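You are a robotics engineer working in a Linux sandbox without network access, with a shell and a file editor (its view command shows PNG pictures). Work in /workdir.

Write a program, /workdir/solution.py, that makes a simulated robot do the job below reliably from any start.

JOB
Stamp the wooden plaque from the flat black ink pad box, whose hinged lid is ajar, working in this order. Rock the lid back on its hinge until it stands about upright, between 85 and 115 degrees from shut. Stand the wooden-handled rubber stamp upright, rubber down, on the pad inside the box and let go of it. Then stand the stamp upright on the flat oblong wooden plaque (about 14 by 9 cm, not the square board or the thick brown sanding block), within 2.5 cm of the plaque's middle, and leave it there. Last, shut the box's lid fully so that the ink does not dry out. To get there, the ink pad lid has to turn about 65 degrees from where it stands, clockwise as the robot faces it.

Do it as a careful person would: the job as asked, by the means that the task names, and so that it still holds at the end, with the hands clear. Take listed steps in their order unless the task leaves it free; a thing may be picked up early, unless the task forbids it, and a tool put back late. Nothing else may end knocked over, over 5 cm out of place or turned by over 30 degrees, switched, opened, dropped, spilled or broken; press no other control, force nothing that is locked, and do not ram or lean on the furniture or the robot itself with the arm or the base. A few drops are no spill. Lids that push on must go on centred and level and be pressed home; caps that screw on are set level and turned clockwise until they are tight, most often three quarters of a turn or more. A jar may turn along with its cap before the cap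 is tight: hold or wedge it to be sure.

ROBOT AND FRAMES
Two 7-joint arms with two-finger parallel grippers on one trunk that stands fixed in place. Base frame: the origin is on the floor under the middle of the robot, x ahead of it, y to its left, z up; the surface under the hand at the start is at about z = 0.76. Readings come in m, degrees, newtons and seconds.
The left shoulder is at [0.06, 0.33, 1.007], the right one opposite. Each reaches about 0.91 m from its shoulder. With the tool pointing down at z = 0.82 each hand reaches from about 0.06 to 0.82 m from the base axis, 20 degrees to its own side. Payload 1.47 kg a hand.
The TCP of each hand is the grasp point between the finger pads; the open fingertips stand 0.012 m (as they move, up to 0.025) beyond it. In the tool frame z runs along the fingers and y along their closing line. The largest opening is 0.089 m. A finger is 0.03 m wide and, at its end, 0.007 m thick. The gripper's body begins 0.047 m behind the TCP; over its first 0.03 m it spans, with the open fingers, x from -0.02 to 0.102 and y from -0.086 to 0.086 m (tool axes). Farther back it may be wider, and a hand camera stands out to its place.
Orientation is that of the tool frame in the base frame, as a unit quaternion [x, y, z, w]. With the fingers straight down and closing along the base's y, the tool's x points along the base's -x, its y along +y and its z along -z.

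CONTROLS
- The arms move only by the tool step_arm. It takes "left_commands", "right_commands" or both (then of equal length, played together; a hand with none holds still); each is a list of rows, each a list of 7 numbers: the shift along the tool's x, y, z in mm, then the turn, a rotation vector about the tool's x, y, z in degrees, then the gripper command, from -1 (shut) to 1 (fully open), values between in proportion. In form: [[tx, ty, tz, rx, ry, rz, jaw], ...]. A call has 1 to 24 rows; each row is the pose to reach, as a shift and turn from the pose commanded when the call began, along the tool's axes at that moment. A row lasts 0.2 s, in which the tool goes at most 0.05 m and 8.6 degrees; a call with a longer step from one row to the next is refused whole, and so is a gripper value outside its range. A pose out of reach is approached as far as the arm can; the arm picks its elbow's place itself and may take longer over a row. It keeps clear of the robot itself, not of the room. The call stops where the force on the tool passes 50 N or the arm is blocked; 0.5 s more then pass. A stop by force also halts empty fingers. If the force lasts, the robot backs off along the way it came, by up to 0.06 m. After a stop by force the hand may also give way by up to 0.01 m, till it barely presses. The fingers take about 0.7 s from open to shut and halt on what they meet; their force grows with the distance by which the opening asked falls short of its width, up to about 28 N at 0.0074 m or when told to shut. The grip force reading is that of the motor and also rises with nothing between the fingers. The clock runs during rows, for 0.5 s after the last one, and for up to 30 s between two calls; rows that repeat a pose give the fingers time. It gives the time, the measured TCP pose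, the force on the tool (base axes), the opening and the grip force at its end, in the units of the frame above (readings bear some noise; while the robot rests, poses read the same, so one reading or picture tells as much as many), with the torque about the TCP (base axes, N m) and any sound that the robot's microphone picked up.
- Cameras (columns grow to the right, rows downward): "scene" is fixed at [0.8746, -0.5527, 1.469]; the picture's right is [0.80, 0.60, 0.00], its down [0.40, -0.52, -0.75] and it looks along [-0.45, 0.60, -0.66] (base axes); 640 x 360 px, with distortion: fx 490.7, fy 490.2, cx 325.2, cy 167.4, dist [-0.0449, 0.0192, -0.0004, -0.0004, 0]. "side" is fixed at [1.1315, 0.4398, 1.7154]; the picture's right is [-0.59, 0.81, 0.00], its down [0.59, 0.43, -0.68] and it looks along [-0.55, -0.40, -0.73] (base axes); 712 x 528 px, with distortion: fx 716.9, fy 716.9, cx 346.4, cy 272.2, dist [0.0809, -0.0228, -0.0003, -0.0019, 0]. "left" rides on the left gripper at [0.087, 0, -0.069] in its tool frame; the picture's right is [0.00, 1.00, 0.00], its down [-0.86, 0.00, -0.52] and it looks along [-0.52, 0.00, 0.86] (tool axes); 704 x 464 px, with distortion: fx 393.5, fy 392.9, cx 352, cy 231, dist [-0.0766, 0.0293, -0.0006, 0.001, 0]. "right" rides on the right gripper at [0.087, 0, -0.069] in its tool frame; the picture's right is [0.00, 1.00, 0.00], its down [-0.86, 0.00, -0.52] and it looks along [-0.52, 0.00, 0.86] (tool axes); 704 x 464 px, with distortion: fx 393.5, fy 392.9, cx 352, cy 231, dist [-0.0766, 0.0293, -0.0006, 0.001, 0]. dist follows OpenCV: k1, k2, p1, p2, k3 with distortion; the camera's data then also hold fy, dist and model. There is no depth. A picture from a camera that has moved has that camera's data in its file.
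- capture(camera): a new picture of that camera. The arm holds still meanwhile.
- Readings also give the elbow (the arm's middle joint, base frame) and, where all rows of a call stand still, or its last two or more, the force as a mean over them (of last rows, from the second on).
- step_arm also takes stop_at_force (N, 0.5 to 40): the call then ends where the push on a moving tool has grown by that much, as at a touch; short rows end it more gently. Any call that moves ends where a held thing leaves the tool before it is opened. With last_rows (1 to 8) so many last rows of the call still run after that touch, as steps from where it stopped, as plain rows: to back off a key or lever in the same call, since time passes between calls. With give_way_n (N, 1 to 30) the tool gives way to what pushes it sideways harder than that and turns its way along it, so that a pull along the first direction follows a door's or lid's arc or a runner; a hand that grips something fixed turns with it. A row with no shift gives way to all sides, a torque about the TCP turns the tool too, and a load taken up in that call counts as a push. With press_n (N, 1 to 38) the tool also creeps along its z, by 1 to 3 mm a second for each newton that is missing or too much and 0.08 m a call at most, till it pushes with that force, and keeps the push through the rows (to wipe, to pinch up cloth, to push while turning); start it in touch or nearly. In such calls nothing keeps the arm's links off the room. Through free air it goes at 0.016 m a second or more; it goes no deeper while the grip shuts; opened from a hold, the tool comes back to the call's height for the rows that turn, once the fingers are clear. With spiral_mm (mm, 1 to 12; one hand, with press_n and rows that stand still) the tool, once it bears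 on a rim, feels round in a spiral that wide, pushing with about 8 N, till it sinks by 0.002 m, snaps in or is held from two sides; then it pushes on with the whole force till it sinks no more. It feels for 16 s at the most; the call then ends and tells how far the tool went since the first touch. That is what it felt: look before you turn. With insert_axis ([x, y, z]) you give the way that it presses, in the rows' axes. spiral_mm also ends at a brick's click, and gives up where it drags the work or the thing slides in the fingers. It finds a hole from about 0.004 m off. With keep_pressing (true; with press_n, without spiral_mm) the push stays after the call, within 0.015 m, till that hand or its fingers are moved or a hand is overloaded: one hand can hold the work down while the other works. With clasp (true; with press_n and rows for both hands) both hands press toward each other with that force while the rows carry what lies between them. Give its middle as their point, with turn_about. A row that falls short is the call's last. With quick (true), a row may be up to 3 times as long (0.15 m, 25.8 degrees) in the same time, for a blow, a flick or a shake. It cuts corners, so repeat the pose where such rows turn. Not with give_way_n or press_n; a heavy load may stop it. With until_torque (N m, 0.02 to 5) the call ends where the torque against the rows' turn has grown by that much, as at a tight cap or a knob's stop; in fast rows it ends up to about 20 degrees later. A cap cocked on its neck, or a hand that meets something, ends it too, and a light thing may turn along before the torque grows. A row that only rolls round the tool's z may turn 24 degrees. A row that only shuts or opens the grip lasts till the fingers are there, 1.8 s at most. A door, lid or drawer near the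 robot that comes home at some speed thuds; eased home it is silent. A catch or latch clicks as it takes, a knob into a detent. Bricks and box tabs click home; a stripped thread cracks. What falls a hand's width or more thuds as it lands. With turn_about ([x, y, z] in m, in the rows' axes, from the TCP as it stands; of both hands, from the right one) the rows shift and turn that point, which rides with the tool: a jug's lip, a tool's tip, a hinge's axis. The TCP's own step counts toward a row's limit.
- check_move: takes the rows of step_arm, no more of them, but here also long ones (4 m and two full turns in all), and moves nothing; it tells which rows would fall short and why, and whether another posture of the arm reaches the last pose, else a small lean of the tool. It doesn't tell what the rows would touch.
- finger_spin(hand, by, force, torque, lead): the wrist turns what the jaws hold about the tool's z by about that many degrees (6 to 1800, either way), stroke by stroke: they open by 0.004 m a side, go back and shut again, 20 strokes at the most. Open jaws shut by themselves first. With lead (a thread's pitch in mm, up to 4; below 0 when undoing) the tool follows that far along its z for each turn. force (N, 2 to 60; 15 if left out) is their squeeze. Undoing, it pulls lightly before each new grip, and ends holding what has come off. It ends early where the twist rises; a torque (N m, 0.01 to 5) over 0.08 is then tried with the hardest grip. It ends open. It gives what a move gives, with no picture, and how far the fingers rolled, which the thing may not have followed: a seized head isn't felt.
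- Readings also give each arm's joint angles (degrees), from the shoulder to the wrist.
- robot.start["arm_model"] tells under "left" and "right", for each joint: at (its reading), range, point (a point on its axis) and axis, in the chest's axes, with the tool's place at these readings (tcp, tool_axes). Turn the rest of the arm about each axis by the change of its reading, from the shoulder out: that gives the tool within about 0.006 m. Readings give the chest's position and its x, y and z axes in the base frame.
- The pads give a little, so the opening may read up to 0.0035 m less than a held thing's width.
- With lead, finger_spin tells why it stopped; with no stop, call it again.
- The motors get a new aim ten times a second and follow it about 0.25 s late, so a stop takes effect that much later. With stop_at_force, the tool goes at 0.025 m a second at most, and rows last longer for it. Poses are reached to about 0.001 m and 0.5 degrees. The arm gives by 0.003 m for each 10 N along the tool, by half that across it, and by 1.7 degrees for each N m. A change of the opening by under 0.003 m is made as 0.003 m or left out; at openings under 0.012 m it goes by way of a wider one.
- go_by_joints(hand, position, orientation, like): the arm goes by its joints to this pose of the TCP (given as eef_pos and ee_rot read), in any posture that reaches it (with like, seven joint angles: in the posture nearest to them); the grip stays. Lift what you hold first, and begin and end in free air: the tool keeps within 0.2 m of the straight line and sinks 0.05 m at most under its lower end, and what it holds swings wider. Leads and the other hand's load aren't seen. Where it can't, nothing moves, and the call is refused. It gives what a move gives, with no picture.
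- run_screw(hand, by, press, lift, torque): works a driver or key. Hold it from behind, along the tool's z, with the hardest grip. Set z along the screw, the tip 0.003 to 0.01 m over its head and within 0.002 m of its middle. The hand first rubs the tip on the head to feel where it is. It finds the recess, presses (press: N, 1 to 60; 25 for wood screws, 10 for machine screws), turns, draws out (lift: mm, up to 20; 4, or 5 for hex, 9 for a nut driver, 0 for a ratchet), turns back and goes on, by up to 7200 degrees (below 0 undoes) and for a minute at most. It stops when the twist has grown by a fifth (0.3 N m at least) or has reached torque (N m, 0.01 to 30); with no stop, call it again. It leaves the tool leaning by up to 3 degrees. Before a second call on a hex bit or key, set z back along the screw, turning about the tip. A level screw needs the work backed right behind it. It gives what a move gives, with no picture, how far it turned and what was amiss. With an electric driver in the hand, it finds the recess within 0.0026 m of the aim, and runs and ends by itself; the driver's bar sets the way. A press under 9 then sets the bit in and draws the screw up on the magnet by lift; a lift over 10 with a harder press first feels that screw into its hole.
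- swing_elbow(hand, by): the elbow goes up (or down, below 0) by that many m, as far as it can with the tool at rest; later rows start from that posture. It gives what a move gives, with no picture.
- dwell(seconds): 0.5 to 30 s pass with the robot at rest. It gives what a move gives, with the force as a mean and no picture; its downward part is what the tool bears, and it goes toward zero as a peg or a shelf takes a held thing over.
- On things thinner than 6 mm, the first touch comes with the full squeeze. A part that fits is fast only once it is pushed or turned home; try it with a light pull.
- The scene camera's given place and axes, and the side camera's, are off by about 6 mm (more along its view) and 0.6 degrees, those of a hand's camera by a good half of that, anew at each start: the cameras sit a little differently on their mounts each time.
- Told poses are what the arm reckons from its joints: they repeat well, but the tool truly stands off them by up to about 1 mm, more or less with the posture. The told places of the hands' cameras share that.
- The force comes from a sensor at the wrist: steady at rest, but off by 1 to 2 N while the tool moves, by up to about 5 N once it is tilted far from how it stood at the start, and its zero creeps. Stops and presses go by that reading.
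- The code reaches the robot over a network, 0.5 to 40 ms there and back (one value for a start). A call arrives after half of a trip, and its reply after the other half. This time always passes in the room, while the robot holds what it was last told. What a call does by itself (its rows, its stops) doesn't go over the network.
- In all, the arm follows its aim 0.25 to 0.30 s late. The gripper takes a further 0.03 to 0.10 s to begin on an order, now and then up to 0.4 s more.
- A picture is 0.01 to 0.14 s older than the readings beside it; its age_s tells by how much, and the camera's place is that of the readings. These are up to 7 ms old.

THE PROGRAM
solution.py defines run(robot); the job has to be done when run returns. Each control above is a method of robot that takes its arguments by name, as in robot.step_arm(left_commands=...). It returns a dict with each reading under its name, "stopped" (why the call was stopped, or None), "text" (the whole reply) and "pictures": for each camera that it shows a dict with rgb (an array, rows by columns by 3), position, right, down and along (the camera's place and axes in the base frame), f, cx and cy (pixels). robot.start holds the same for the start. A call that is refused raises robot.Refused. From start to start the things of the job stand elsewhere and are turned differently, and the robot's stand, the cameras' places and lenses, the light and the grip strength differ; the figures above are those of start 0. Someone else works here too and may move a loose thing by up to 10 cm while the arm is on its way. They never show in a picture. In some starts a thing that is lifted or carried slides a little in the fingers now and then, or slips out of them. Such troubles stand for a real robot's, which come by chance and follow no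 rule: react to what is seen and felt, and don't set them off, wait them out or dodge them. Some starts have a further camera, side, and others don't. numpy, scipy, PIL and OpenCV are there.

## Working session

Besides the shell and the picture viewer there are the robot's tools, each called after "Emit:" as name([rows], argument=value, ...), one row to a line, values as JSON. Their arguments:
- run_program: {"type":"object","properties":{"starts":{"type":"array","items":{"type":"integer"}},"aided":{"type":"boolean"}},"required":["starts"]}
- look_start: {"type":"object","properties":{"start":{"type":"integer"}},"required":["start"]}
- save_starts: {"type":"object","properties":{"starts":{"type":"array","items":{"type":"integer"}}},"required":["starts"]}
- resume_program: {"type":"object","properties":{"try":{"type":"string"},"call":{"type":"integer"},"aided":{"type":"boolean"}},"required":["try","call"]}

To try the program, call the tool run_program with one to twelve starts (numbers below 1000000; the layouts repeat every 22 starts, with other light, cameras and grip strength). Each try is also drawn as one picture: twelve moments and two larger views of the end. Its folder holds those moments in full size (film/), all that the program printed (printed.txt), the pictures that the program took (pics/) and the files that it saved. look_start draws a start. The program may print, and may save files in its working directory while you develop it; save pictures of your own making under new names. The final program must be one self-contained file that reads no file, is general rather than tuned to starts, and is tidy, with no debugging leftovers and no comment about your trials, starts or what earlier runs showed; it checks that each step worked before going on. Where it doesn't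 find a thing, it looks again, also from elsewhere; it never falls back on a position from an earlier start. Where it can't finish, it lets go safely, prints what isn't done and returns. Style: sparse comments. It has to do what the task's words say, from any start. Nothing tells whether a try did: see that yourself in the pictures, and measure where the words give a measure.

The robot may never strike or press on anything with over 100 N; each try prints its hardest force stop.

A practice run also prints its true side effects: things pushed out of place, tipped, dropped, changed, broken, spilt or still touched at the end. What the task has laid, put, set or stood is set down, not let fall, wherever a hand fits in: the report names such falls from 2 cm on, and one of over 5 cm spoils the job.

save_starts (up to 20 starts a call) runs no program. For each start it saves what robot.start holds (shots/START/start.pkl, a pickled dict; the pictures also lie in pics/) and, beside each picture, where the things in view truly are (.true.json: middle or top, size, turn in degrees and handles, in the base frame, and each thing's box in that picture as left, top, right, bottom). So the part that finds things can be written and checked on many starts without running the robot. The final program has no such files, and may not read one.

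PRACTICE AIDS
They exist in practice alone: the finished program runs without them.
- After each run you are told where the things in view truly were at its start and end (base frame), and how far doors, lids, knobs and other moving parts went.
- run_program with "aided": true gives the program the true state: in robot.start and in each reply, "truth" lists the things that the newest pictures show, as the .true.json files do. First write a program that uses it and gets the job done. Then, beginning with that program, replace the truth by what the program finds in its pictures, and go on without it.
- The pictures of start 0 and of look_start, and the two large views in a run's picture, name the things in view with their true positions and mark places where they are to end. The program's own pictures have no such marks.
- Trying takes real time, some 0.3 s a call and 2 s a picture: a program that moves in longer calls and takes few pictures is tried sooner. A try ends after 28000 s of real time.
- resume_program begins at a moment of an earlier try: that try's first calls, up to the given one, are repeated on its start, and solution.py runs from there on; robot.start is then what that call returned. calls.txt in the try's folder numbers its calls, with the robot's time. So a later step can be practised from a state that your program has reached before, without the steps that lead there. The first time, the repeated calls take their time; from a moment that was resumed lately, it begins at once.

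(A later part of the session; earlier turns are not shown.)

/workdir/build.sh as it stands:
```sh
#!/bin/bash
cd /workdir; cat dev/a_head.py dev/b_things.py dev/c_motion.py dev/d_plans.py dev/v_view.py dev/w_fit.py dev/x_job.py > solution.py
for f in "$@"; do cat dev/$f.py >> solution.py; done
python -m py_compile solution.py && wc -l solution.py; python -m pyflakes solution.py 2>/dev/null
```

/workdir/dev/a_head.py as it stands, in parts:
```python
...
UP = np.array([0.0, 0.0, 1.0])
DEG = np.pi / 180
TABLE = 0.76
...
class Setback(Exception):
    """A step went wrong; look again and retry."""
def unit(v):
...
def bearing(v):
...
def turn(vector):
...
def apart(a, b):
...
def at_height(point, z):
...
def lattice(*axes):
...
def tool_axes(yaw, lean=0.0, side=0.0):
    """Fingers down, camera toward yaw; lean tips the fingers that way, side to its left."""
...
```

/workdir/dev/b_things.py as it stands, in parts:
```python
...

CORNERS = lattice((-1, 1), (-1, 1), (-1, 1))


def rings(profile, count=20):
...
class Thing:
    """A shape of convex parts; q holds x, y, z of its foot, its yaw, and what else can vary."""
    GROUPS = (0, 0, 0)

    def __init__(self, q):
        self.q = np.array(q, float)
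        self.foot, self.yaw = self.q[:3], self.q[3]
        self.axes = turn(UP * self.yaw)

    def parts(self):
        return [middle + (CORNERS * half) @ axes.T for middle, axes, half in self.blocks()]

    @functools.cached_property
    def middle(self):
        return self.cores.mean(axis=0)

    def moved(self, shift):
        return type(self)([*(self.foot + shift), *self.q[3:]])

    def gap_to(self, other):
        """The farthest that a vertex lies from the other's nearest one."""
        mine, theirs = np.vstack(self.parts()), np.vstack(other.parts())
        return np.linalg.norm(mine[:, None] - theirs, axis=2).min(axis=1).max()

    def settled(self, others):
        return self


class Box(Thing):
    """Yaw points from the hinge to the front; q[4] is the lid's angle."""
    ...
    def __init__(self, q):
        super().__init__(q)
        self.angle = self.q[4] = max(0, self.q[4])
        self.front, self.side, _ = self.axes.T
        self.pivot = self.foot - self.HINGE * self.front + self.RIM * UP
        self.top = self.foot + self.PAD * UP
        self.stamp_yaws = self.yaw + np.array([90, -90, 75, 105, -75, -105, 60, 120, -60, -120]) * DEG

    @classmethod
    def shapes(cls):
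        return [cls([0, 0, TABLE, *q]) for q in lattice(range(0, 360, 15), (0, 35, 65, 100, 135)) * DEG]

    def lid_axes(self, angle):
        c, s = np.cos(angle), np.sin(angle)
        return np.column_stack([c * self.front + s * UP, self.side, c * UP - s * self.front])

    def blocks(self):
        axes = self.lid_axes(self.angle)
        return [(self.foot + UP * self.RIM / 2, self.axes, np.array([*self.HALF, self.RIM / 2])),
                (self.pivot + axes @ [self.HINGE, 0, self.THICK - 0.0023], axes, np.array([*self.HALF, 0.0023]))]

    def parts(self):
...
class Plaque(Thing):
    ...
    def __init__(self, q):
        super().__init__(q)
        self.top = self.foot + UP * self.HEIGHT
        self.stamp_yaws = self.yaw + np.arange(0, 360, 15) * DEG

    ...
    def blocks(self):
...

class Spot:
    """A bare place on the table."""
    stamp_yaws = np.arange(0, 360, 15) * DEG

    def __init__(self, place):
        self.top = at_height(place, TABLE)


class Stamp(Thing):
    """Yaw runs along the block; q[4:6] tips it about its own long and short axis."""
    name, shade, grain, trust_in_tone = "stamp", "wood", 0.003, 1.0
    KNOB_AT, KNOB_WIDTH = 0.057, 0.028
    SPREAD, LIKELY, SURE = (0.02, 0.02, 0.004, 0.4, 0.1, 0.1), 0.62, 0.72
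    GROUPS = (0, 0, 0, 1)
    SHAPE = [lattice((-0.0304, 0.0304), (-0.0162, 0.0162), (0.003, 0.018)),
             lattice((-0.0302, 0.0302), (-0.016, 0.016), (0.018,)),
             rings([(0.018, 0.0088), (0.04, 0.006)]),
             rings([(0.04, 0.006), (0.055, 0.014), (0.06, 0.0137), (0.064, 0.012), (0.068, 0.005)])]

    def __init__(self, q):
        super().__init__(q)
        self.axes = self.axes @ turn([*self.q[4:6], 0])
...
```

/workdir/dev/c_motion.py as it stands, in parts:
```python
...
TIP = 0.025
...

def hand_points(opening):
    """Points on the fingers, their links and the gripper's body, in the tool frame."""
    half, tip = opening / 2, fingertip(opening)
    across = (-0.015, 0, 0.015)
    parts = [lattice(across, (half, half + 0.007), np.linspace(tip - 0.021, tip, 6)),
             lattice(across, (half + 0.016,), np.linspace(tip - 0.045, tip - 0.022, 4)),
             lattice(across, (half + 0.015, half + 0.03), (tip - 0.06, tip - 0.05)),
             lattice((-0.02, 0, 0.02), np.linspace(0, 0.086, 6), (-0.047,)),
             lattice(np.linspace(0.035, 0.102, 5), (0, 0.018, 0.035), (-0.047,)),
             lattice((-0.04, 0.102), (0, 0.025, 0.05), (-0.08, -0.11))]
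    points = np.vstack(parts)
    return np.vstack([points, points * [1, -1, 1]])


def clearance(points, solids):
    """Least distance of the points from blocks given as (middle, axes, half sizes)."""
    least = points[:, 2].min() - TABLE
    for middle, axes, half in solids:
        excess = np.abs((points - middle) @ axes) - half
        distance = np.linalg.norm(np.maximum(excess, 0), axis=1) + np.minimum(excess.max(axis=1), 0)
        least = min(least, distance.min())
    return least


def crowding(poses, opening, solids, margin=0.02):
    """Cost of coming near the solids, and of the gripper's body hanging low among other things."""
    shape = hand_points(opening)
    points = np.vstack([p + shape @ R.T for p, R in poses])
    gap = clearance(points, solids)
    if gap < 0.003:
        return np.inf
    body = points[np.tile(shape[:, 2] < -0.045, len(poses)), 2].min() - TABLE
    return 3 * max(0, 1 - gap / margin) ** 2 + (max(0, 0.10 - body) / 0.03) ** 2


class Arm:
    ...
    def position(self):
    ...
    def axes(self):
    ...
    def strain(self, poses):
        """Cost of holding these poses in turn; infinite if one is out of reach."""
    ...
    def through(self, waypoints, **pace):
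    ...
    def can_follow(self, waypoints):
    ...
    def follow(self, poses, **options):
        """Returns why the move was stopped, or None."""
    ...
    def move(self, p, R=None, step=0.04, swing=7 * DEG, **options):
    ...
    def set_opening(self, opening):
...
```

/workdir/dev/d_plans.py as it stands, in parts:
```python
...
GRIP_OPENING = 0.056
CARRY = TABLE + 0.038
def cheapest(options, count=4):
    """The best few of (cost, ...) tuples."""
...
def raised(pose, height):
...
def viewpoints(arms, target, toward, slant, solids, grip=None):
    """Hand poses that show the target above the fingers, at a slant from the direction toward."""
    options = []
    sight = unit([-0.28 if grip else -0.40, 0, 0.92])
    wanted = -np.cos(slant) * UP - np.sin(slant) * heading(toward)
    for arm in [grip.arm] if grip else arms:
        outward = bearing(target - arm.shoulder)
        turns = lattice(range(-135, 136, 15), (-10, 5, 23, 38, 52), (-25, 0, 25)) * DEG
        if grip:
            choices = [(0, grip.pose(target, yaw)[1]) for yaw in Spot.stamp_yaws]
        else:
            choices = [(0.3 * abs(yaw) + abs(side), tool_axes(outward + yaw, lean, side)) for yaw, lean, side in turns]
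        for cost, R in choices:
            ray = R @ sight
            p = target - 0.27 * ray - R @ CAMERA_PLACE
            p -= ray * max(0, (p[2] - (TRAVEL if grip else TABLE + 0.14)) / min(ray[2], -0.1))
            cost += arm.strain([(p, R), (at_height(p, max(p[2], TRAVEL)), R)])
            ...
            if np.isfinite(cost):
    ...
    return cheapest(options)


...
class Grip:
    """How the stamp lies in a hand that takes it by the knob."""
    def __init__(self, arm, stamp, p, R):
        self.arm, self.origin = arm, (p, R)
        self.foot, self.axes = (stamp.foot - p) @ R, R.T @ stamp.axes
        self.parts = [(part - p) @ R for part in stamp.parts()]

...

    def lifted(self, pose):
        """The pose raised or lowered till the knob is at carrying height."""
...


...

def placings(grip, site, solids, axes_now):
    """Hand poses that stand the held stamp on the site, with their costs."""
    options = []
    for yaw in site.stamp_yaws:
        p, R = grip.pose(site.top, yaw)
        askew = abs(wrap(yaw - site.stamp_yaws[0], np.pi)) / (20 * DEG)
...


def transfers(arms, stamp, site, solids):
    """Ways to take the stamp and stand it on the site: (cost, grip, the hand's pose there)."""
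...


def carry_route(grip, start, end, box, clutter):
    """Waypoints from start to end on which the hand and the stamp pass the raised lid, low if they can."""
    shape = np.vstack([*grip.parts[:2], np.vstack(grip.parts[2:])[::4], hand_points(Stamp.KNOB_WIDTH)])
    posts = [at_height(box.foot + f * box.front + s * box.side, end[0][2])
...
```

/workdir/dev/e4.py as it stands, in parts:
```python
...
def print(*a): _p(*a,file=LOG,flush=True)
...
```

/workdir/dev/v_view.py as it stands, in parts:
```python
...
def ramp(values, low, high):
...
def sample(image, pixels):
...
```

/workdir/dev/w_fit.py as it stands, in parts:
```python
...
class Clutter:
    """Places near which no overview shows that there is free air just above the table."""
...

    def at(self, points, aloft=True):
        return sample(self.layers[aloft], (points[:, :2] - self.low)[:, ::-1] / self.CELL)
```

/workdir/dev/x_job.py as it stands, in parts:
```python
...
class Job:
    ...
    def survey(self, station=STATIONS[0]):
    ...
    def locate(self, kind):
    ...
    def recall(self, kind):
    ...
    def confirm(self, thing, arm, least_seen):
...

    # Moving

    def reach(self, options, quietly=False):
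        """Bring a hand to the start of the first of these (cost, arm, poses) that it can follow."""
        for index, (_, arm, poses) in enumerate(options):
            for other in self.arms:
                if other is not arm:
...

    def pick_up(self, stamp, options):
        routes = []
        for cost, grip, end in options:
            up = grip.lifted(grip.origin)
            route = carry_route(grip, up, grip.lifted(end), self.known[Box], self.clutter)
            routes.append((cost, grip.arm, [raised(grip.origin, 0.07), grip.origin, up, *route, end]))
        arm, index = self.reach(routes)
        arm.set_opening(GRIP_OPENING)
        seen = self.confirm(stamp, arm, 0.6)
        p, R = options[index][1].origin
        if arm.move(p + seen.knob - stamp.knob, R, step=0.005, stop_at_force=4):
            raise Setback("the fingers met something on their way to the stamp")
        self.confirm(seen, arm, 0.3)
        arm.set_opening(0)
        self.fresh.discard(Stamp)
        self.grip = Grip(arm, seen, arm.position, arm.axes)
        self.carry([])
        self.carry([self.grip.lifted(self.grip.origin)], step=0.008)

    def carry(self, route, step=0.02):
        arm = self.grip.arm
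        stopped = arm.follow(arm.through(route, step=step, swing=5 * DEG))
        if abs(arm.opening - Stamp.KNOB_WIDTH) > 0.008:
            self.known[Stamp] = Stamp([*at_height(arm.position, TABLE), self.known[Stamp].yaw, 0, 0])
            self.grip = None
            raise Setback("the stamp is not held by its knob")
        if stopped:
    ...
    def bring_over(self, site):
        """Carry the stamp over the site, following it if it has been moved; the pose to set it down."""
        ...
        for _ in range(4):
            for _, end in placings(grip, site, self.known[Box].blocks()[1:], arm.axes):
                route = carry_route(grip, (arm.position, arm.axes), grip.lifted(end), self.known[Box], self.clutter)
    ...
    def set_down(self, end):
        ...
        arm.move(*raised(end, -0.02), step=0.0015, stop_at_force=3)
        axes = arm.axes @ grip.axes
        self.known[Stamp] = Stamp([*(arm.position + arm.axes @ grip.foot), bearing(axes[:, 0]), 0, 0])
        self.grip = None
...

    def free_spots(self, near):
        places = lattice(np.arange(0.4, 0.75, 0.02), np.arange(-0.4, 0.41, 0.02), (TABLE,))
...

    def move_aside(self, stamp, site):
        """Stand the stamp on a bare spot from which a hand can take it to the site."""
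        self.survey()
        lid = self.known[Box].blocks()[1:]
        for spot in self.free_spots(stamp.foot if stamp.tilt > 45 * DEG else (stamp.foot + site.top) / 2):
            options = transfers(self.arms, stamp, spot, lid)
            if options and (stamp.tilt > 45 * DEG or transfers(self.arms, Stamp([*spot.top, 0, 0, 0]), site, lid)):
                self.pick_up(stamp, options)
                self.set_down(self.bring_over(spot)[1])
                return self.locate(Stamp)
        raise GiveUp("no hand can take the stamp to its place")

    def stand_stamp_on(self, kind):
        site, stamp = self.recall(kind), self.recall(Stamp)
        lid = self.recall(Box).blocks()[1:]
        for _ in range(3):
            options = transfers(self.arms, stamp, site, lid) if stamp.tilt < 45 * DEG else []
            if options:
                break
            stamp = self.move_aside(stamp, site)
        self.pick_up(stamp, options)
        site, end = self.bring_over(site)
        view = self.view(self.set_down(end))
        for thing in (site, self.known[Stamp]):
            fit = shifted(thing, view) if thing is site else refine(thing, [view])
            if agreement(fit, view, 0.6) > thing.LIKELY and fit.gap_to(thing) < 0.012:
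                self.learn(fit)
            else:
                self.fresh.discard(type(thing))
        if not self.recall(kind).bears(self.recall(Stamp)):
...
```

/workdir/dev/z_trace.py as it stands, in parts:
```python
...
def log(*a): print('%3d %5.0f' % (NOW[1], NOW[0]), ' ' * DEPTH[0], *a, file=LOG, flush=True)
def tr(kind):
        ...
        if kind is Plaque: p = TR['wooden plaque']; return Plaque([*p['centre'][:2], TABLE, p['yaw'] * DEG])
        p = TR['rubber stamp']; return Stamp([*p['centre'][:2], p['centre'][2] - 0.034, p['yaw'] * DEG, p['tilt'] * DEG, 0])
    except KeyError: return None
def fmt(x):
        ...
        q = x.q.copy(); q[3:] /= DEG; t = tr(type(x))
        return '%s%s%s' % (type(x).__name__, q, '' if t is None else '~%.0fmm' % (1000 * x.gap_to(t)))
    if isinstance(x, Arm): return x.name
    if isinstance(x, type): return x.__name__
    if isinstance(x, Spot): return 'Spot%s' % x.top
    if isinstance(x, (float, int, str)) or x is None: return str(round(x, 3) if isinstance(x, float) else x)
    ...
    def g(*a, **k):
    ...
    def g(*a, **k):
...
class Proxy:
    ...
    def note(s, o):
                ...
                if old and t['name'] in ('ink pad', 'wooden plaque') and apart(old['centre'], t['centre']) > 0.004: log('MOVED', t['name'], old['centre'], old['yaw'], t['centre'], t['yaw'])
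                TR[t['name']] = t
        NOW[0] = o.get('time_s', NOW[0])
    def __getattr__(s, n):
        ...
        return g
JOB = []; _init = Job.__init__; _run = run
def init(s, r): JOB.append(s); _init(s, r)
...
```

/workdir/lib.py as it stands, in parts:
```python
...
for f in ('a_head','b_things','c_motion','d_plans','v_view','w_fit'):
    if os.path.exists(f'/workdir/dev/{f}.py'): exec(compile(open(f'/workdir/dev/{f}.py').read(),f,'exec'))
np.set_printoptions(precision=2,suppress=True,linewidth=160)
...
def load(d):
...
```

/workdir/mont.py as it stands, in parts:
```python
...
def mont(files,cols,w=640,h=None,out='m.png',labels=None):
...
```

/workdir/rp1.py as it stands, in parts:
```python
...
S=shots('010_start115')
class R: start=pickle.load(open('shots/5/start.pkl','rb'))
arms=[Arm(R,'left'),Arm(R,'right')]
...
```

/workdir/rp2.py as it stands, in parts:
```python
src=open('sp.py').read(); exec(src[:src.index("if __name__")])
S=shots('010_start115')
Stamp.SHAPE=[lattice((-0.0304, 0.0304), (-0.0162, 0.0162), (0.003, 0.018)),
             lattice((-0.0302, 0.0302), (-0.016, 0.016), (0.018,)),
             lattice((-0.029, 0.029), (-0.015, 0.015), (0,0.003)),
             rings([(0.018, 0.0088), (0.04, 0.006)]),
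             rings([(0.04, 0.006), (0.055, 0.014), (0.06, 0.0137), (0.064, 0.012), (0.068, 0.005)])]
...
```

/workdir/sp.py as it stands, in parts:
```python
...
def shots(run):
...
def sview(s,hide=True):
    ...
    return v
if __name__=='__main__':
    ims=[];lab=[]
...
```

View /workdir/m.png

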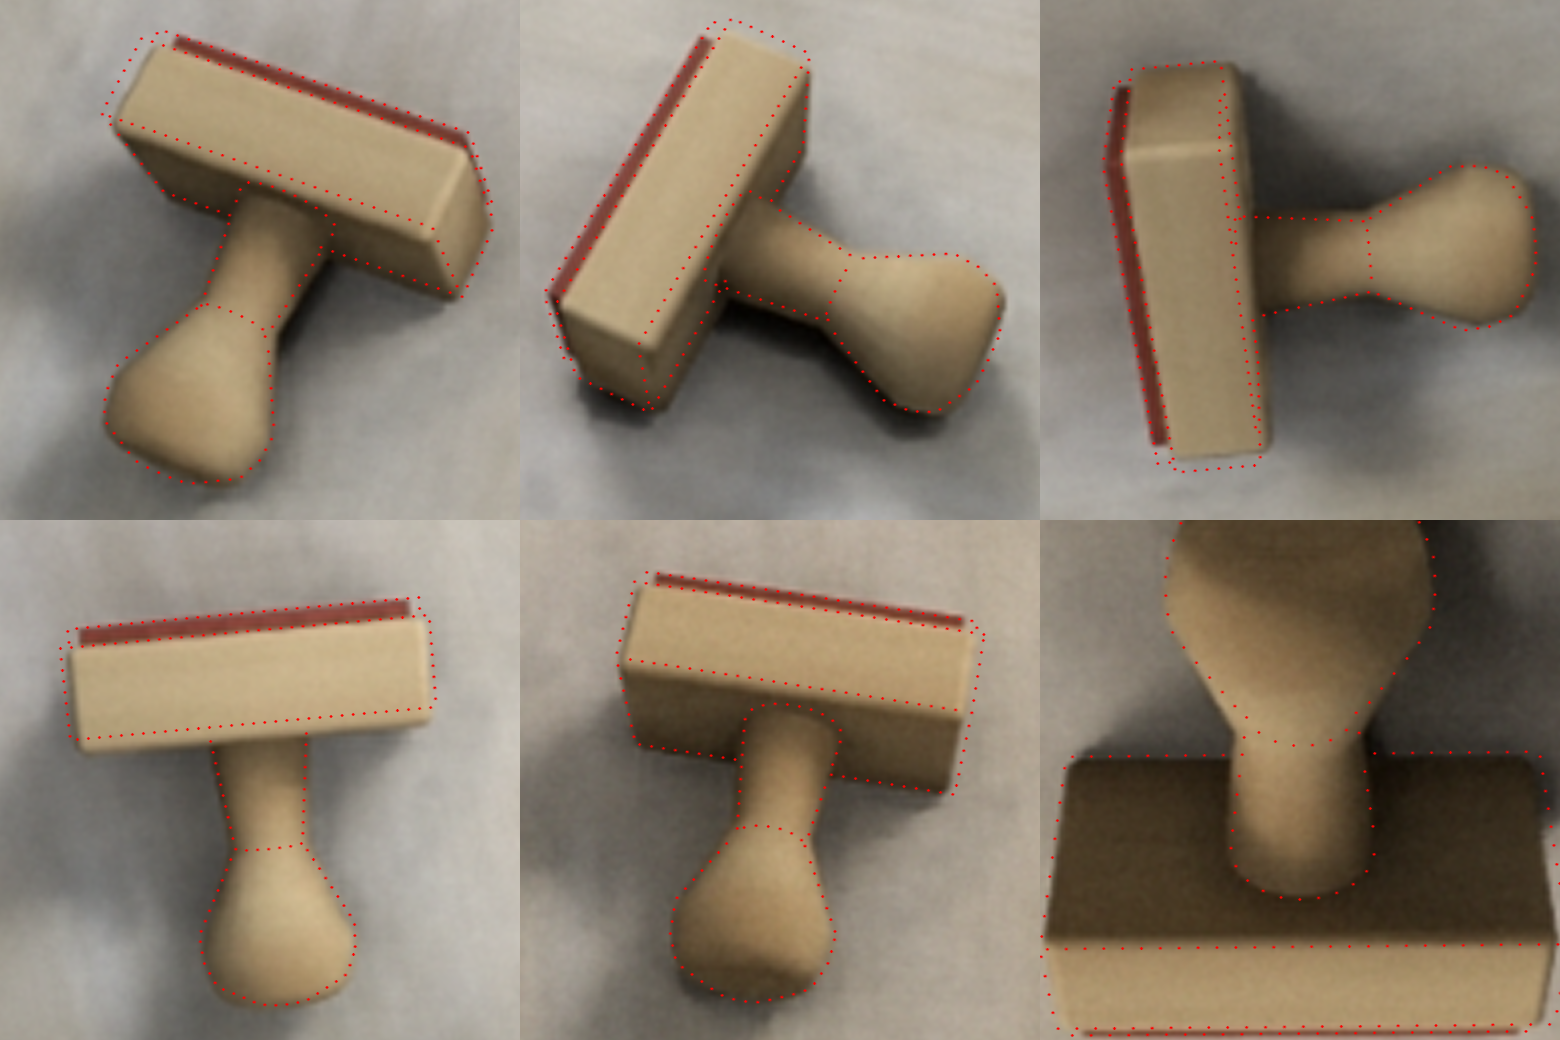

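```bash
cd /workdir && cat > ed.py <<'EOF'
def sub(path, old, new, count=1):
    path='/workdir/dev/'+path+'.py'; s=open(path).read(); assert s.count(old)>=1, (path, old); open(path,'w').write(s.replace(old,new,count))
def cut(path, a, b, new):
    path='/workdir/dev/'+path+'.py'; s=open(path).read(); i=s.index(a); j=s.index(b,i) if b else len(s); open(path,'w').write(s[:i]+new+s[j:])
EOF
cp -r dev dev_bak1; python - <<'EOF'
from ed import *
sub('b_things','''    GROUPS = (0, 0, 0)

''','''    GROUPS = (0, 0, 0)
    stamp_tip = (0, 0)

''')
cut('b_things','class Spot:','class Stamp(','''class Spot:
    """A bare place on the table, for the stamp tipped by so much and turned to one of the yaws."""

    def __init__(self, place, tip=(0, 0), yaws=ALL_ROUND):
        self.top, self.stamp_tip, self.stamp_yaws = at_height(place, TABLE), tip, yaws


''')
sub('b_things','CORNERS = lattice((-1, 1), (-1, 1), (-1, 1))\n','CORNERS = lattice((-1, 1), (-1, 1), (-1, 1))\nALL_ROUND = np.arange(0, 360, 15) * DEG\n')
sub('b_things','self.yaw + np.arange(0, 360, 15) * DEG','self.yaw + ALL_ROUND')
sub('b_things','GROUPS = (0, 0, 0, 1)','GROUPS = (0, 0, 0, 0, 1)')
sub('b_things','''(0.018,)),
''','''(0.018,)),
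             lattice((-0.029, 0.029), (-0.015, 0.015), (0, 0.003)),
''')
sub('b_things','''-1, 1))

    @classmethod
    def shapes(cls):
        standing''','''-1, 1))
        self.toppled = self.tilt > 45 * DEG

    @classmethod
    def shapes(cls):
        standing''')
sub('c_motion','''lattice((-0.04, 0.102), (0, 0.025, 0.05), (-0.08, -0.11))]''','''lattice((-0.04, 0.102), (0, 0.025, 0.05), (-0.08, -0.11)),
             lattice((-0.05, 0.05), (0, 0.05), (-0.15, -0.19, -0.23, -0.27))]''')
sub('c_motion',"Points on the fingers, their links and the gripper's body, in","Points on the fingers, their links, the gripper's body and the wrist, in")
sub('c_motion','def hand_points(opening):','@functools.lru_cache\ndef hand_points(opening):')
sub('d_plans','[(0, grip.pose(target, yaw)[1]) for yaw in Spot.stamp_yaws]','[(0, turn(UP * yaw) @ grip.axes.T) for yaw in ALL_ROUND]')
cut('d_plans','        self.foot, self.axes = (stamp.foot - p)','def placings','''        self.axes = R.T @ stamp.axes
        self.middle = (stamp.middle - p) @ R
        self.parts = [(part - p) @ R for part in stamp.parts()]
        self.points = np.vstack(self.parts)

    def pose(self, site, yaw):
        """The hand's pose at which the stamp touches down on the site."""
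        R = turn(UP * yaw) @ turn([*site.stamp_tip, 0]) @ self.axes.T
        return self.lifted((site.top - R @ self.middle, R), site.top[2])

    def lifted(self, pose, height=CARRY):
        """The pose raised or lowered till the stamp's lowest point is at that height."""
        p, R = pose
        return at_height(p, height - (self.points @ R[2]).min()), R


def pose_cost(arm, pose, solids):
    lean = np.arccos(np.clip(-pose[1][2, 2], -1, 1))
    cost = arm.strain([pose, raised(pose, 0.07)]) + (max(0, lean - 45 * DEG) / (10 * DEG)) ** 2
    return cost + crowding([pose], GRIP_OPENING, solids) if np.isfinite(cost) else cost


def grips(arms, stamp, solids):
    """Ways to take the stamp by its knob, with their costs; a low knob is taken nearer the fingertips."""
    if stamp.toppled:
        choices = lattice(bearing(stamp.axes[:, 2]) + np.array([0, np.pi]), np.arange(-30, 61, 10) * DEG)
    else:
        choices = lattice(stamp.yaw + ALL_ROUND, np.array([0, 12, 22, 30, 38, 46]) * DEG)
    options = []
    for arm, (yaw, lean) in itertools.product(arms, choices):
        R = tool_axes(yaw, lean)
        places = [(back, stamp.knob - 0.003 * R[:, 2] + back * unit(UP - R[:, 2]))
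                  for back in (np.arange(0, 0.019, 0.002) if stamp.toppled else [0])]
        for cost, p in cheapest([(pose_cost(arm, (p, R), solids) + 150 * back, p) for back, p in places], 1):
            habit = 0 if stamp.toppled else ((lean - 15 * DEG) / (25 * DEG)) ** 2
            options.append((cost + habit, Grip(arm, stamp, p, R)))
    return options


''')
sub('d_plans','grip.pose(site.top, yaw)','grip.pose(site, yaw)')
sub('d_plans','''"""Hand poses that stand the held stamp''','''"""Hand poses that put the held stamp''')
cut('d_plans','def transfers','def carry_route','''def transfers(arms, stamp, sites, solids, clutter):
    """Ways to take the stamp and put it on one of the sites: (cost, grip, site, the hand's pose there)."""
    return cheapest([(cost + more + clutter.under(grip.origin) + clutter.under(end), grip, site, end)
                     for (cost, grip), site in itertools.product(grips(arms, stamp, solids), sites)
                     for more, end in placings(grip, site, solids, grip.origin[1])[:1]], 6)


''')
sub('d_plans','''    shape = np.vstack([*grip.parts[:2], np.vstack(grip.parts[2:])[::4], hand_points(Stamp.KNOB_WIDTH)])''','''    shape = np.vstack([grip.parts[0], grip.points[::4], hand_points(Stamp.KNOB_WIDTH)])''')
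cut('w_fit','    def at(self, points, aloft=True):',None,'''    def cells(self, points):
        return (points[..., :2] - self.low)[..., ::-1] / self.CELL

    def at(self, points, aloft=True):
        return sample(self.layers[aloft], self.cells(points))

    def forget(self, thing):
        """Clear the place of a thing that is about to be taken away."""
        for layer in self.layers.values():
            cv2.circle(layer, np.int32(self.cells(thing.middle)).tolist(), round(0.07 / self.CELL), 0, -1)

    def under(self, pose):
        """Cost of the gripper's body hanging low where something may stand."""
        shape = hand_points(GRIP_OPENING)
        points = pose[0] + shape[shape[:, 2] < -0.045] @ pose[1].T
        return 4 * np.max(self.at(points) * (1 - ramp(points[:, 2] - TABLE, 0.04, 0.075)))

    def free_places(self, near, count):
        places = lattice(np.arange(0.4, 0.75, 0.02), np.arange(-0.4, 0.41, 0.02), (TABLE,))
        cost = np.linalg.norm(places[:, :2] - near[:2], axis=1) + self.at(places, aloft=False)
        found = []
        for place in places[np.argsort(cost)]:
            if len(found) < count and all(apart(place, other) > 0.05 for other in found):
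                found.append(place)
        return found


''')
cut('x_job','    def pick_up(','    def carry(','''    def pick_up(self, stamp, options):
        """Take the stamp in the first of these ways that a hand can follow; returns the site it is for."""
        routes = []
        for cost, grip, _, end in options:
            up = grip.lifted(grip.origin)
            route = carry_route(grip, up, grip.lifted(end), self.known[Box], self.clutter)
            routes.append((cost, grip.arm, [raised(grip.origin, 0.07), grip.origin, up, *route, end]))
        arm, index = self.reach(routes)
        _, grip, site, _ = options[index]
        arm.set_opening(GRIP_OPENING)
        seen = self.confirm(stamp, arm, 0.6)
        p = grip.origin[0] + seen.knob - stamp.knob
        if arm.move(p, grip.origin[1], step=0.005, stop_at_force=4):
            if arm.position[2] > p[2] + 0.004:
                raise Setback("the fingers met something on their way to the stamp")
            arm.move(arm.position + UP * 0.004)
        self.confirm(seen, arm, 0.3)
        arm.set_opening(0)
        self.fresh.discard(Stamp)
        self.grip = Grip(arm, seen, arm.position, arm.axes)
        self.carry([])
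        self.carry([self.grip.lifted(self.grip.origin)], step=0.008)
        return site

''')
sub('x_job','placings(grip, site, self.known[Box].blocks()[1:], arm.axes)','placings(grip, site, self.solids(), arm.axes)')
cut('x_job','        axes = arm.axes @ grip.axes\n','        self.grip = None\n        arm.set_opening(GRIP_OPENING)','''        self.known[Stamp] = grip.stamp_at(arm.position, arm.axes)
''')
sub('d_plans','''    def lifted(self''','''    def stamp_at(self, p, R):
        """The stamp as it would stand if it were let go at this pose."""
        foot = at_height(p + R @ self.middle, p[2] + (self.points @ R[2]).min())
        return Stamp([*foot, bearing(R @ self.axes[:, 0]), 0, 0])

    def lifted(self''')
cut('x_job','    def free_spots(','        site, end = self.bring_over(site)','''    def move_aside(self, stamp, site, may_lie):
        """Put the stamp on a bare spot: upright if a hand can, else lying with its knob toward the robot."""
        self.survey()
        self.clutter.forget(stamp)
        solids = self.solids()
        places = self.clutter.free_places(stamp.middle if stamp.toppled else (stamp.foot + site.top) / 2, 6)
        places = [place for place in places if clearance(place[None] + UP * 0.06, solids) > 0.059] or places
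        tip = stamp.q[4:6]
        if stamp.toppled:
            # Let go a little short of upright, it settles on its rubber and the hand can stay steep.
            spots = [Spot(place, unit(tip) * [16 * DEG, 24 * DEG]) for place in places]
        else:
            spots = [Spot(place) for place in places
                     if transfers(self.arms, Stamp([*place, 0, 0, 0]), [site], solids, self.clutter)]
        options = transfers(self.arms, stamp, spots, solids, self.clutter)
        if stamp.toppled and may_lie and (not options or options[0][0] > 13):
            yaws = np.pi + stamp.yaw - bearing(stamp.axes[:, 2]) + np.array([0, -20, 20, -40, 40]) * DEG
            spots = [Spot(place, tip, yaws) for place in places]
            options = transfers(self.arms, stamp, spots, solids, self.clutter) + options
        self.set_down(self.bring_over(self.pick_up(stamp, options))[1])
        return self.locate(Stamp)

    def stand_stamp_on(self, kind):
        site, stamp = self.recall(kind), self.recall(Stamp)
        self.recall(Box)
        for attempt in range(4):
            self.clutter.forget(stamp)
            options = [] if stamp.toppled else transfers(self.arms, stamp, [site], self.solids(), self.clutter)
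            if options:
                break
            stamp = self.move_aside(stamp, site, may_lie=attempt == 0)
        self.pick_up(stamp, options)
''')
sub('x_job','''    # Moving

''','''    # Moving

    def solids(self):
        return [block for kind in (Box, Plaque) if kind in self.known for block in self.known[kind].blocks()]

''')
EOF
./build.sh; cat > rp3.py <<'EOF'
src=open('sp.py').read(); exec(src[:src.index("if __name__")])
S=shots('010_start115')
class R: start=pickle.load(open('shots/5/start.pkl','rb'))
arms=[Arm(R,'left'),Arm(R,'right')]
box=Box(S[34]['known']['Box']); V=[sview(S[i]) for i in (29,30,31,32)]; cl=Clutter(V)
mont([cv2.cvtColor(np.uint8(255*cl.layers[k][::-1,::-1]),cv2.COLOR_GRAY2BGR) for k in (False,True)],2,560,320,'m.png',['table','aloft'])
for xy in ((.6,.19),(.52,-.2),(.72,-.15),(.8,-.03)):
  for yaw in range(0,360,60):
    cl=Clutter(V)
    st=Stamp([*xy,TABLE+.016,yaw*DEG,93*DEG,0]); st=st.moved(at_height(xy,st.middle[2])-st.middle); cl.forget(st); t0=time.time()
    places=cl.free_places(st.middle,6); places=[place for place in places if clearance(place[None] + UP * 0.06, box.blocks()) > 0.059] or places
    o=transfers(arms,st,[Spot(p,unit(st.q[4:6])*[16*DEG,24*DEG]) for p in places],box.blocks(),cl)
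    ln=lambda R:np.degrees(np.arccos(-R[2,2]))*np.sign(R[2,0])
    print(xy,'knob toward %4.0f'%(bearing(st.axes[:,2])/DEG),*['%.1f %s pick %.0f place %.0f knob %s spot %s'%(c,g.arm.name,ln(g.origin[1]),ln(e[1]),np.int32((st.knob-g.origin[0])@g.origin[1]*1e3),s.top[:2]) for c,g,s,e in o[:1]],'%.1fs'%(time.time()-t0))
EOF
python rp3.py
```

```text
1264 solution.py
(0.6, 0.19) knob toward  -90 10.7 left pick 40 place -37 knob [-6  0 19] spot [0.6  0.18] 0.4s
(0.6, 0.19) knob toward  -30 10.1 left pick -20 place 57 knob [ 3  0 20] spot [0.6  0.18] 0.1s
(0.6, 0.19) knob toward   30 9.8 left pick -20 place 57 knob [ 3  0 20] spot [0.6  0.26] 0.3s
(0.6, 0.19) knob toward   90 9.0 left pick 50 place -27 knob [-7  0 19] spot [0.56 0.22] 0.4s
(0.6, 0.19) knob toward  150 11.8 left pick 40 place -37 knob [-6  0 19] spot [0.6  0.26] 0.2s
(0.6, 0.19) knob toward -150 11.9 left pick 40 place -37 knob [-6  0 19] spot [0.6  0.18] 0.3s
(0.52, -0.2) knob toward  -90 11.9 right pick 40 place -37 knob [-6  0 19] spot [ 0.56 -0.24] 0.4s
(0.52, -0.2) knob toward  -30 9.8 right pick -20 place 57 knob [ 3  0 20] spot [ 0.52 -0.28] 0.4s
(0.52, -0.2) knob toward   30 9.9 right pick -20 place 57 knob [ 3  0 20] spot [ 0.56 -0.24] 0.3s
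(0.52, -0.2) knob toward   90 12.1 right pick 40 place -37 knob [-6  0 19] spot [ 0.56 -0.16] 0.4s
(0.52, -0.2) knob toward  150 12.2 right pick 40 place -37 knob [-6  0 19] spot [ 0.52 -0.2 ] 0.4s
(0.52, -0.2) knob toward -150 12.5 left pick 40 place -37 knob [-6  0 19] spot [ 0.48 -0.16] 0.3s
(0.72, -0.15) knob toward  -90 9.2 right pick 50 place -27 knob [-7  0 19] spot [ 0.74 -0.22] 0.2s
(0.72, -0.15) knob toward  -30 19.3 right pick 0 place 77 knob [ 0  0 19] spot [ 0.74 -0.1 ] 0.2s
(0.72, -0.15) knob toward   30 29.3 right pick 10 place 87 knob [-1  0 20] spot [ 0.74 -0.1 ] 0.1s
(0.72, -0.15) knob toward   90 19.5 right pick 0 place 77 knob [ 0  0 13] spot [ 0.68 -0.12] 0.1s
(0.72, -0.15) knob toward  150 12.2 right pick 40 place -37 knob [-6  0 19] spot [ 0.64 -0.16] 0.2s
(0.72, -0.15) knob toward -150 9.3 right pick 50 place -27 knob [-7  0 19] spot [ 0.68 -0.2 ] 0.1s
(0.8, -0.03) knob toward  -90 0.0s
(0.8, -0.03) knob toward  -30 0.0s
(0.8, -0.03) knob toward   30 0.1s
(0.8, -0.03) knob toward   90 0.0s
(0.8, -0.03) knob toward  150 0.0s
(0.8, -0.03) knob toward -150 12.6 right pick 50 place -27 knob [-7  0 19] spot [ 0.68 -0.12] 0.1s
```

View /workdir/m.png

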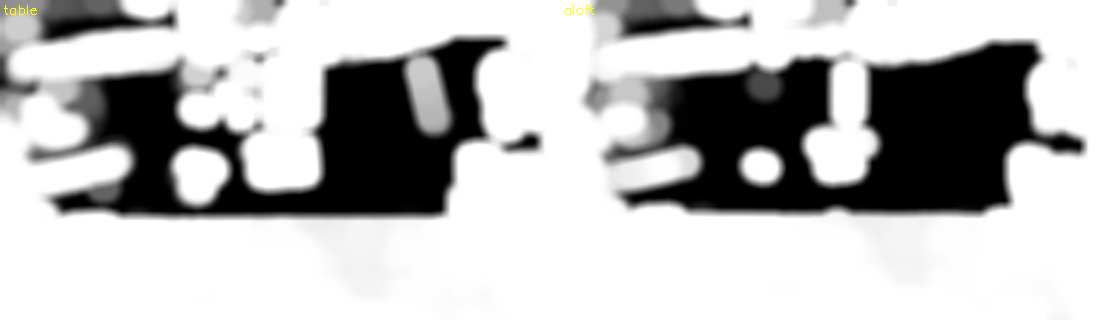

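```bash
cd /workdir && python - <<'EOF'
from ed import *
cut('d_plans','def pose_cost','def placings','''def pose_cost(arm, pose, solids):
    lean = np.arccos(np.clip(-pose[1][2, 2], -1, 1))
    cost = arm.strain([pose, raised(pose, 0.07)]) + (max(0, lean - 45 * DEG) / (10 * DEG)) ** 2
    return cost + crowding([pose], GRIP_OPENING, solids) if np.isfinite(cost) and lean < 63 * DEG else np.inf


def grips(arms, stamp, solids):
    """Ways to take the stamp by its knob, with their costs; a low knob is taken nearer the fingertips."""
    if stamp.toppled:
        choices = [(abs(askew) / 8, bearing(stamp.axes[:, 2]) + (askew + flip) * DEG, lean * DEG)
                   for askew, flip, lean in lattice((0, -25, 25), (0, 180), range(-30, 61, 10))]
    else:
        choices = [(((lean - 15) / 25) ** 2, stamp.yaw + yaw, lean * DEG)
                   for yaw, lean in lattice(ALL_ROUND, (0, 12, 22, 30, 38, 46))]
    options = []
    for arm, (awkward, yaw, lean) in itertools.product(arms, choices):
        R = tool_axes(yaw, lean)
        places = [(back, stamp.knob - 0.003 * R[:, 2] + back * unit(UP - R[:, 2]))
                  for back in (np.arange(0, 0.019, 0.002) if stamp.toppled else [0])]
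        for cost, p in cheapest([(pose_cost(arm, (p, R), solids) + 200 * back, p) for back, p in places], 1):
            options.append((cost + awkward, Grip(arm, stamp, p, R)))
    return options


''')
sub('w_fit','''(5, 5))

    def cells''','''(5, 5))
        self.near_edge = xs[np.argmax(self.layers[False].mean(axis=1) < 0.7)]

    def cells''')
sub('w_fit','''        return 4 * np.max(self.at(points) * (1 - ramp(points[:, 2] - TABLE, 0.04, 0.075)))''','''        low = 1 - ramp(points[:, 2] - TABLE, 0.04, 0.075)
        return 3 * np.max(self.at(points) * low * (points[:, 0] > self.near_edge + 0.02))''')
cut('x_job','    def move_aside(','        self.pick_up(stamp, options)\n        site, end','''    def move_aside(self, stamp, site):
        """Put the stamp on a bare spot: upright if a hand can, else lying with its knob toward the robot."""
        self.survey()
        self.clutter.forget(stamp)
        solids = self.solids()
        places = self.clutter.free_places(stamp.middle if stamp.toppled else (stamp.foot + site.top) / 2, solids)
        if stamp.toppled:
            tip = stamp.q[4:6]
            yaws = np.pi + stamp.yaw - bearing(stamp.axes[:, 2]) + np.array([0, -20, 20, -40, 40]) * DEG
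            # Let go a little short of upright, it settles on its rubber and the hand can stay steep.
            plans = [[Spot(place, unit(tip) * [16 * DEG, 24 * DEG]) for place in places],
                     [Spot(place, tip, yaws) for place in places]]
        else:
            plans = [[Spot(place) for place in places
                      if transfers(self.arms, Stamp([*place, 0, 0, 0]), [site], solids, self.clutter)]]
        options = [way for spots in plans for way in transfers(self.arms, stamp, spots, solids, self.clutter)]
        self.set_down(self.bring_over(self.pick_up(stamp, options))[1])
        return self.locate(Stamp)

    def stand_stamp_on(self, kind):
        site, stamp = self.recall(kind), self.recall(Stamp)
        self.recall(Box)
        for _ in range(4):
            self.clutter.forget(stamp)
            options = [] if stamp.toppled else transfers(self.arms, stamp, [site], self.solids(), self.clutter)
            if options:
                break
            stamp = self.move_aside(stamp, site)
''')
cut('w_fit','    def free_places',None,'''    def free_places(self, near, solids, count=6):
        places = lattice(np.arange(0.4, 0.73, 0.02), np.arange(-0.4, 0.41, 0.02), (TABLE,))
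        cost = np.linalg.norm(places[:, :2] - near[:2], axis=1) + self.at(places, aloft=False)
        found = []
        for place in places[np.argsort(cost)]:
            if (len(found) < count and all(apart(place, other) > 0.05 for other in found)
                    and all(clearance(at_height(place, TABLE + 0.07)[None], [(at_height(middle, TABLE + 0.07), *rest)])
                            > 0.055 for middle, *rest in solids)):
                found.append(place)
        return found


''')
cut('w_fit','    def free_places',None,'''    def free_places(self, near, solids, count=6):
        places = lattice(np.arange(0.4, 0.73, 0.02), np.arange(-0.4, 0.41, 0.02), (TABLE,))
        places = places[distances(places, solids) > 0.06]
        cost = np.linalg.norm(places[:, :2] - near[:2], axis=1) + self.at(places, aloft=False)
        found = []
        for place in places[np.argsort(cost)]:
            if len(found) < count and all(apart(place, other) > 0.05 for other in found):
                found.append(place)
        return found


''')
cut('c_motion','def clearance(','def crowding','''def distances(points, solids):
    """Of each point from the nearest of the blocks, given as (middle, axes, half sizes)."""
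    least = np.full(len(points), np.inf)
    for middle, axes, half in solids:
        excess = np.abs((points - middle) @ axes) - half
        least = np.minimum(least, np.linalg.norm(np.maximum(excess, 0), axis=1) + np.minimum(excess.max(axis=1), 0))
    return least


def clearance(points, solids):
    return min(points[:, 2].min() - TABLE, distances(points, solids).min())


''')
# harness
sub('z_trace','''        p = TR['rubber stamp']; return Stamp([*p['centre'][:2], p['centre'][2] - 0.034, p['yaw'] * DEG, p['tilt'] * DEG, 0])''','''        p = TR['rubber stamp']; return Stamp([*p['centre'][:2], p['centre'][2] - 0.034, p['yaw'] * DEG, 0, 0]) if p['tilt'] < 3 else None''')
sub('z_trace','''        return '%s%s%s' % (''','''        if t is None and type(x) is Stamp and 'rubber stamp' in TR:
            p = TR['rubber stamp']; return 'Stamp%s~%.0fmm,tilt %.0f/%d' % (q, 1000 * np.linalg.norm(x.foot + .034 * x.axes[:, 2] - p['centre']), x.tilt / DEG, p['tilt'])
        return '%s%s%s' % (''')
sub('z_trace','''                TR[t['name']] = t
''','''                if old and t['name'] == 'ink pad lid' and abs(old['now'] - t['now']) > 2: log('LID', old['now'], t['now'])
                if old and t['name'] == 'rubber stamp' and abs(old['tilt'] - t['tilt']) > 4: log('TILT', old['tilt'], t['tilt'], t['centre'])
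                TR[t['name']] = t
''')
sub('z_trace',"    if isinstance(x, Spot): return 'Spot%s' % x.top","    if isinstance(x, Spot): return 'Spot%s%s' % (x.top, np.degrees(x.stamp_tip))")
sub('z_trace','''JOB = []; _init''','''_G = Grip.__init__
_carry = Job.carry
def carry(s, route, step=0.02):
    a = s.grip.arm; ln = lambda R: np.degrees(np.arccos(np.clip(-R[2, 2], -1, 1))) * np.sign(R[2, 0])
    try: return _carry(s, route, step)
    finally:
        if route: log('carried', a.name, a.position, 'lean %.0f' % ln(a.axes), 'legs', len(route), 'opening', a.opening)
Job.carry = carry
JOB = []; _init''')
EOF
cat > dev/z_topple.py <<'EOF'

# ======== practice: knock the stamp over once
_bring = Job.bring_over; KN = {}
def bring_over(s, site):
    if not KN:
        rng = np.random.default_rng(int(s.robot.start['pictures']['scene']['rgb'].sum()) + globals().get('SALT', 0))
        KN.update(rng=rng, leg=[Box, Plaque][rng.integers(2)], done=False)
    if KN['done'] or type(site) is not KN['leg']: return _bring(s, site)
    KN['done'] = True; rng = KN['rng']; grip, arm = s.grip, s.grip.arm
    end = placings(grip, site, s.solids(), arm.axes)[0][1]
    poses = arm.through(carry_route(grip, (arm.position, arm.axes), grip.lifted(end), s.known[Box], s.clutter), step=0.01, swing=3 * DEG)
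    n = len(poses); k = n if rng.random() < .3 else max(1, n - rng.integers(2, 10)) if rng.random() < .6 else rng.integers(1, n)
    arm.follow(poses[:k]); arm.move(arm.position - UP * 0.045, step=0.002, stop_at_force=3)
    st = grip.stamp_at(arm.position, arm.axes); s.grip = None
    arm.set_opening(GRIP_OPENING); arm.move(arm.position + UP * 0.07); arm.set_opening(0)
    R = arm.axes; ways = [st.axes[:, 1], -st.axes[:, 1], st.axes[:, 0], -st.axes[:, 0]]
    order = [0, 1, 2, 3] if rng.random() < .5 else [1, 0, 3, 2]
    if rng.random() < .2: order = order[::-1]
    for d in [ways[i] for i in order]:
        a = st.knob - d * 0.04 - R[:, 2] * TIP - UP * 0.006; b = a + d * 0.065 + UP * 0.002
        pts = np.vstack([p + hand_points(0) @ R.T for p in (a, (a + b) / 2, b)])
        if clearance(pts, s.known[Box].blocks()) > 0.004 and arm.can_follow([raised((a, R), .05), (a, R), (b, R)]):
            arm.move(a + UP * .05); arm.move(a, step=.01); arm.move(b, step=0.02, stop_at_force=None if 0 else 10); break
    arm.move(arm.position + UP * 0.05)
    s.known[Stamp] = Stamp([*at_height(st.foot, TABLE), st.yaw, 0, 0]); p = TR.get('rubber stamp', {})
    BRIEF.append('%d:KNOCKED %s %s' % (NOW[1], p.get('centre'), p.get('tilt'))); log('KNOCKED', p)
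    raise Setback('knocked')
Job.bring_over = bring_over
EOF
sed -i 's/, stop_at_force=None if 0 else 10//' dev/z_topple.py
./build.sh z_trace z_topple; sed -i 's/places=cl.free_places(st.middle,6);.*/places=cl.free_places(st.middle,box.blocks())/; s/^    ln=lambda/    o=o or transfers(arms,st,[Spot(p,st.q[4:6],np.pi+st.yaw-bearing(st.axes[:,2])+np.array([0,-20,20,-40,40])*DEG) for p in places],box.blocks(),cl)\n    ln=lambda/; s/s.top\[:2\])/[s.top[:2],np.degrees(s.stamp_tip[0])])/' rp3.py; python rp3.py | cut -c1-150
```

```text
1397 solution.py
(0.6, 0.19) knob toward  -90 11.4 left pick 40 place -37 knob [-6  0 19] spot [array([0.6 , 0.18]), np.float64(16.0)] 1.0s
(0.6, 0.19) knob toward  -30 11.0 left pick -20 place 57 knob [ 3  0 20] spot [array([0.6 , 0.18]), np.float64(16.0)] 0.5s
(0.6, 0.19) knob toward   30 10.7 left pick -20 place 57 knob [ 3  0 20] spot [array([0.6 , 0.26]), np.float64(16.0)] 0.7s
(0.6, 0.19) knob toward   90 9.9 left pick 50 place -27 knob [-7  0 19] spot [array([0.56, 0.22]), np.float64(16.0)] 0.8s
(0.6, 0.19) knob toward  150 10.2 left pick 50 place -27 knob [-7  0 19] spot [array([0.56, 0.22]), np.float64(16.0)] 0.6s
(0.6, 0.19) knob toward -150 10.0 left pick 50 place -27 knob [-7  0 19] spot [array([0.6 , 0.18]), np.float64(16.0)] 1.0s
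(0.52, -0.2) knob toward  -90 9.9 right pick 50 place -27 knob [-7  0 19] spot [array([ 0.52, -0.2 ]), np.float64(16.0)] 1.0s
(0.52, -0.2) knob toward  -30 10.7 right pick -20 place 57 knob [ 3  0 20] spot [array([ 0.52, -0.28]), np.float64(16.0)] 0.9s
(0.52, -0.2) knob toward   30 10.7 right pick -20 place 57 knob [ 3  0 20] spot [array([ 0.56, -0.24]), np.float64(16.0)] 0.8s
(0.52, -0.2) knob toward   90 10.3 right pick 50 place -27 knob [-7  0 19] spot [array([ 0.56, -0.24]), np.float64(16.0)] 1.1s
(0.52, -0.2) knob toward  150 10.2 left pick 50 place -27 knob [-7  0 19] spot [array([ 0.48, -0.16]), np.float64(16.0)] 0.9s
(0.52, -0.2) knob toward -150 10.6 left pick 50 place -27 knob [-7  0 19] spot [array([ 0.48, -0.16]), np.float64(16.0)] 0.8s
(0.72, -0.15) knob toward  -90 9.8 right pick 50 place -27 knob [-7  0 19] spot [array([ 0.64, -0.24]), np.float64(16.0)] 0.5s
(0.72, -0.15) knob toward  -30 7.6 right pick 10 place 10 knob [-1  0 20] spot [array([ 0.64, -0.16]), np.float64(93.0)] 0.5s
(0.72, -0.15) knob toward   30 7.4 right pick 10 place 10 knob [-1  0 20] spot [array([ 0.64, -0.16]), np.float64(93.0)] 0.3s
(0.72, -0.15) knob toward   90 19.6 right pick 30 place -50 knob [-4  0 18] spot [array([ 0.72, -0.16]), np.float64(16.0)] 0.3s
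(0.72, -0.15) knob toward  150 12.6 right pick 40 place -37 knob [-6  0 19] spot [array([ 0.64, -0.16]), np.float64(16.0)] 0.5s
(0.72, -0.15) knob toward -150 10.0 right pick 50 place -27 knob [-7  0 19] spot [array([ 0.64, -0.24]), np.float64(16.0)] 0.4s
(0.8, -0.03) knob toward  -90 16.7 right pick 50 place -35 knob [-7  0 19] spot [array([ 0.72, -0.18]), np.float64(16.0)] 0.1s
(0.8, -0.03) knob toward  -30 14.8 right pick 30 place 30 knob [-4  0 20] spot [array([ 0.6 , -0.14]), np.float64(93.0)] 0.2s
(0.8, -0.03) knob toward   30 12.4 right pick 30 place 30 knob [-4  0 20] spot [array([ 0.66, -0.16]), np.float64(93.0)] 0.2s
(0.8, -0.03) knob toward   90 17.0 left pick 50 place -35 knob [-7  0 19] spot [array([ 0.6 , -0.14]), np.float64(16.0)] 0.1s
(0.8, -0.03) knob toward  150 18.8 right pick 30 place -50 knob [-4  0 20] spot [array([ 0.66, -0.16]), np.float64(16.0)] 0.1s
(0.8, -0.03) knob toward -150 12.7 right pick 50 place -27 knob [-7  0 19] spot [array([ 0.66, -0.16]), np.float64(16.0)] 0.2s
```

```bash
cd /workdir && sed -i 's/+ 200 \* back/+ 300 * back/' dev/d_plans.py && ./build.sh z_trace z_topple
```

```text
1397 solution.py
```

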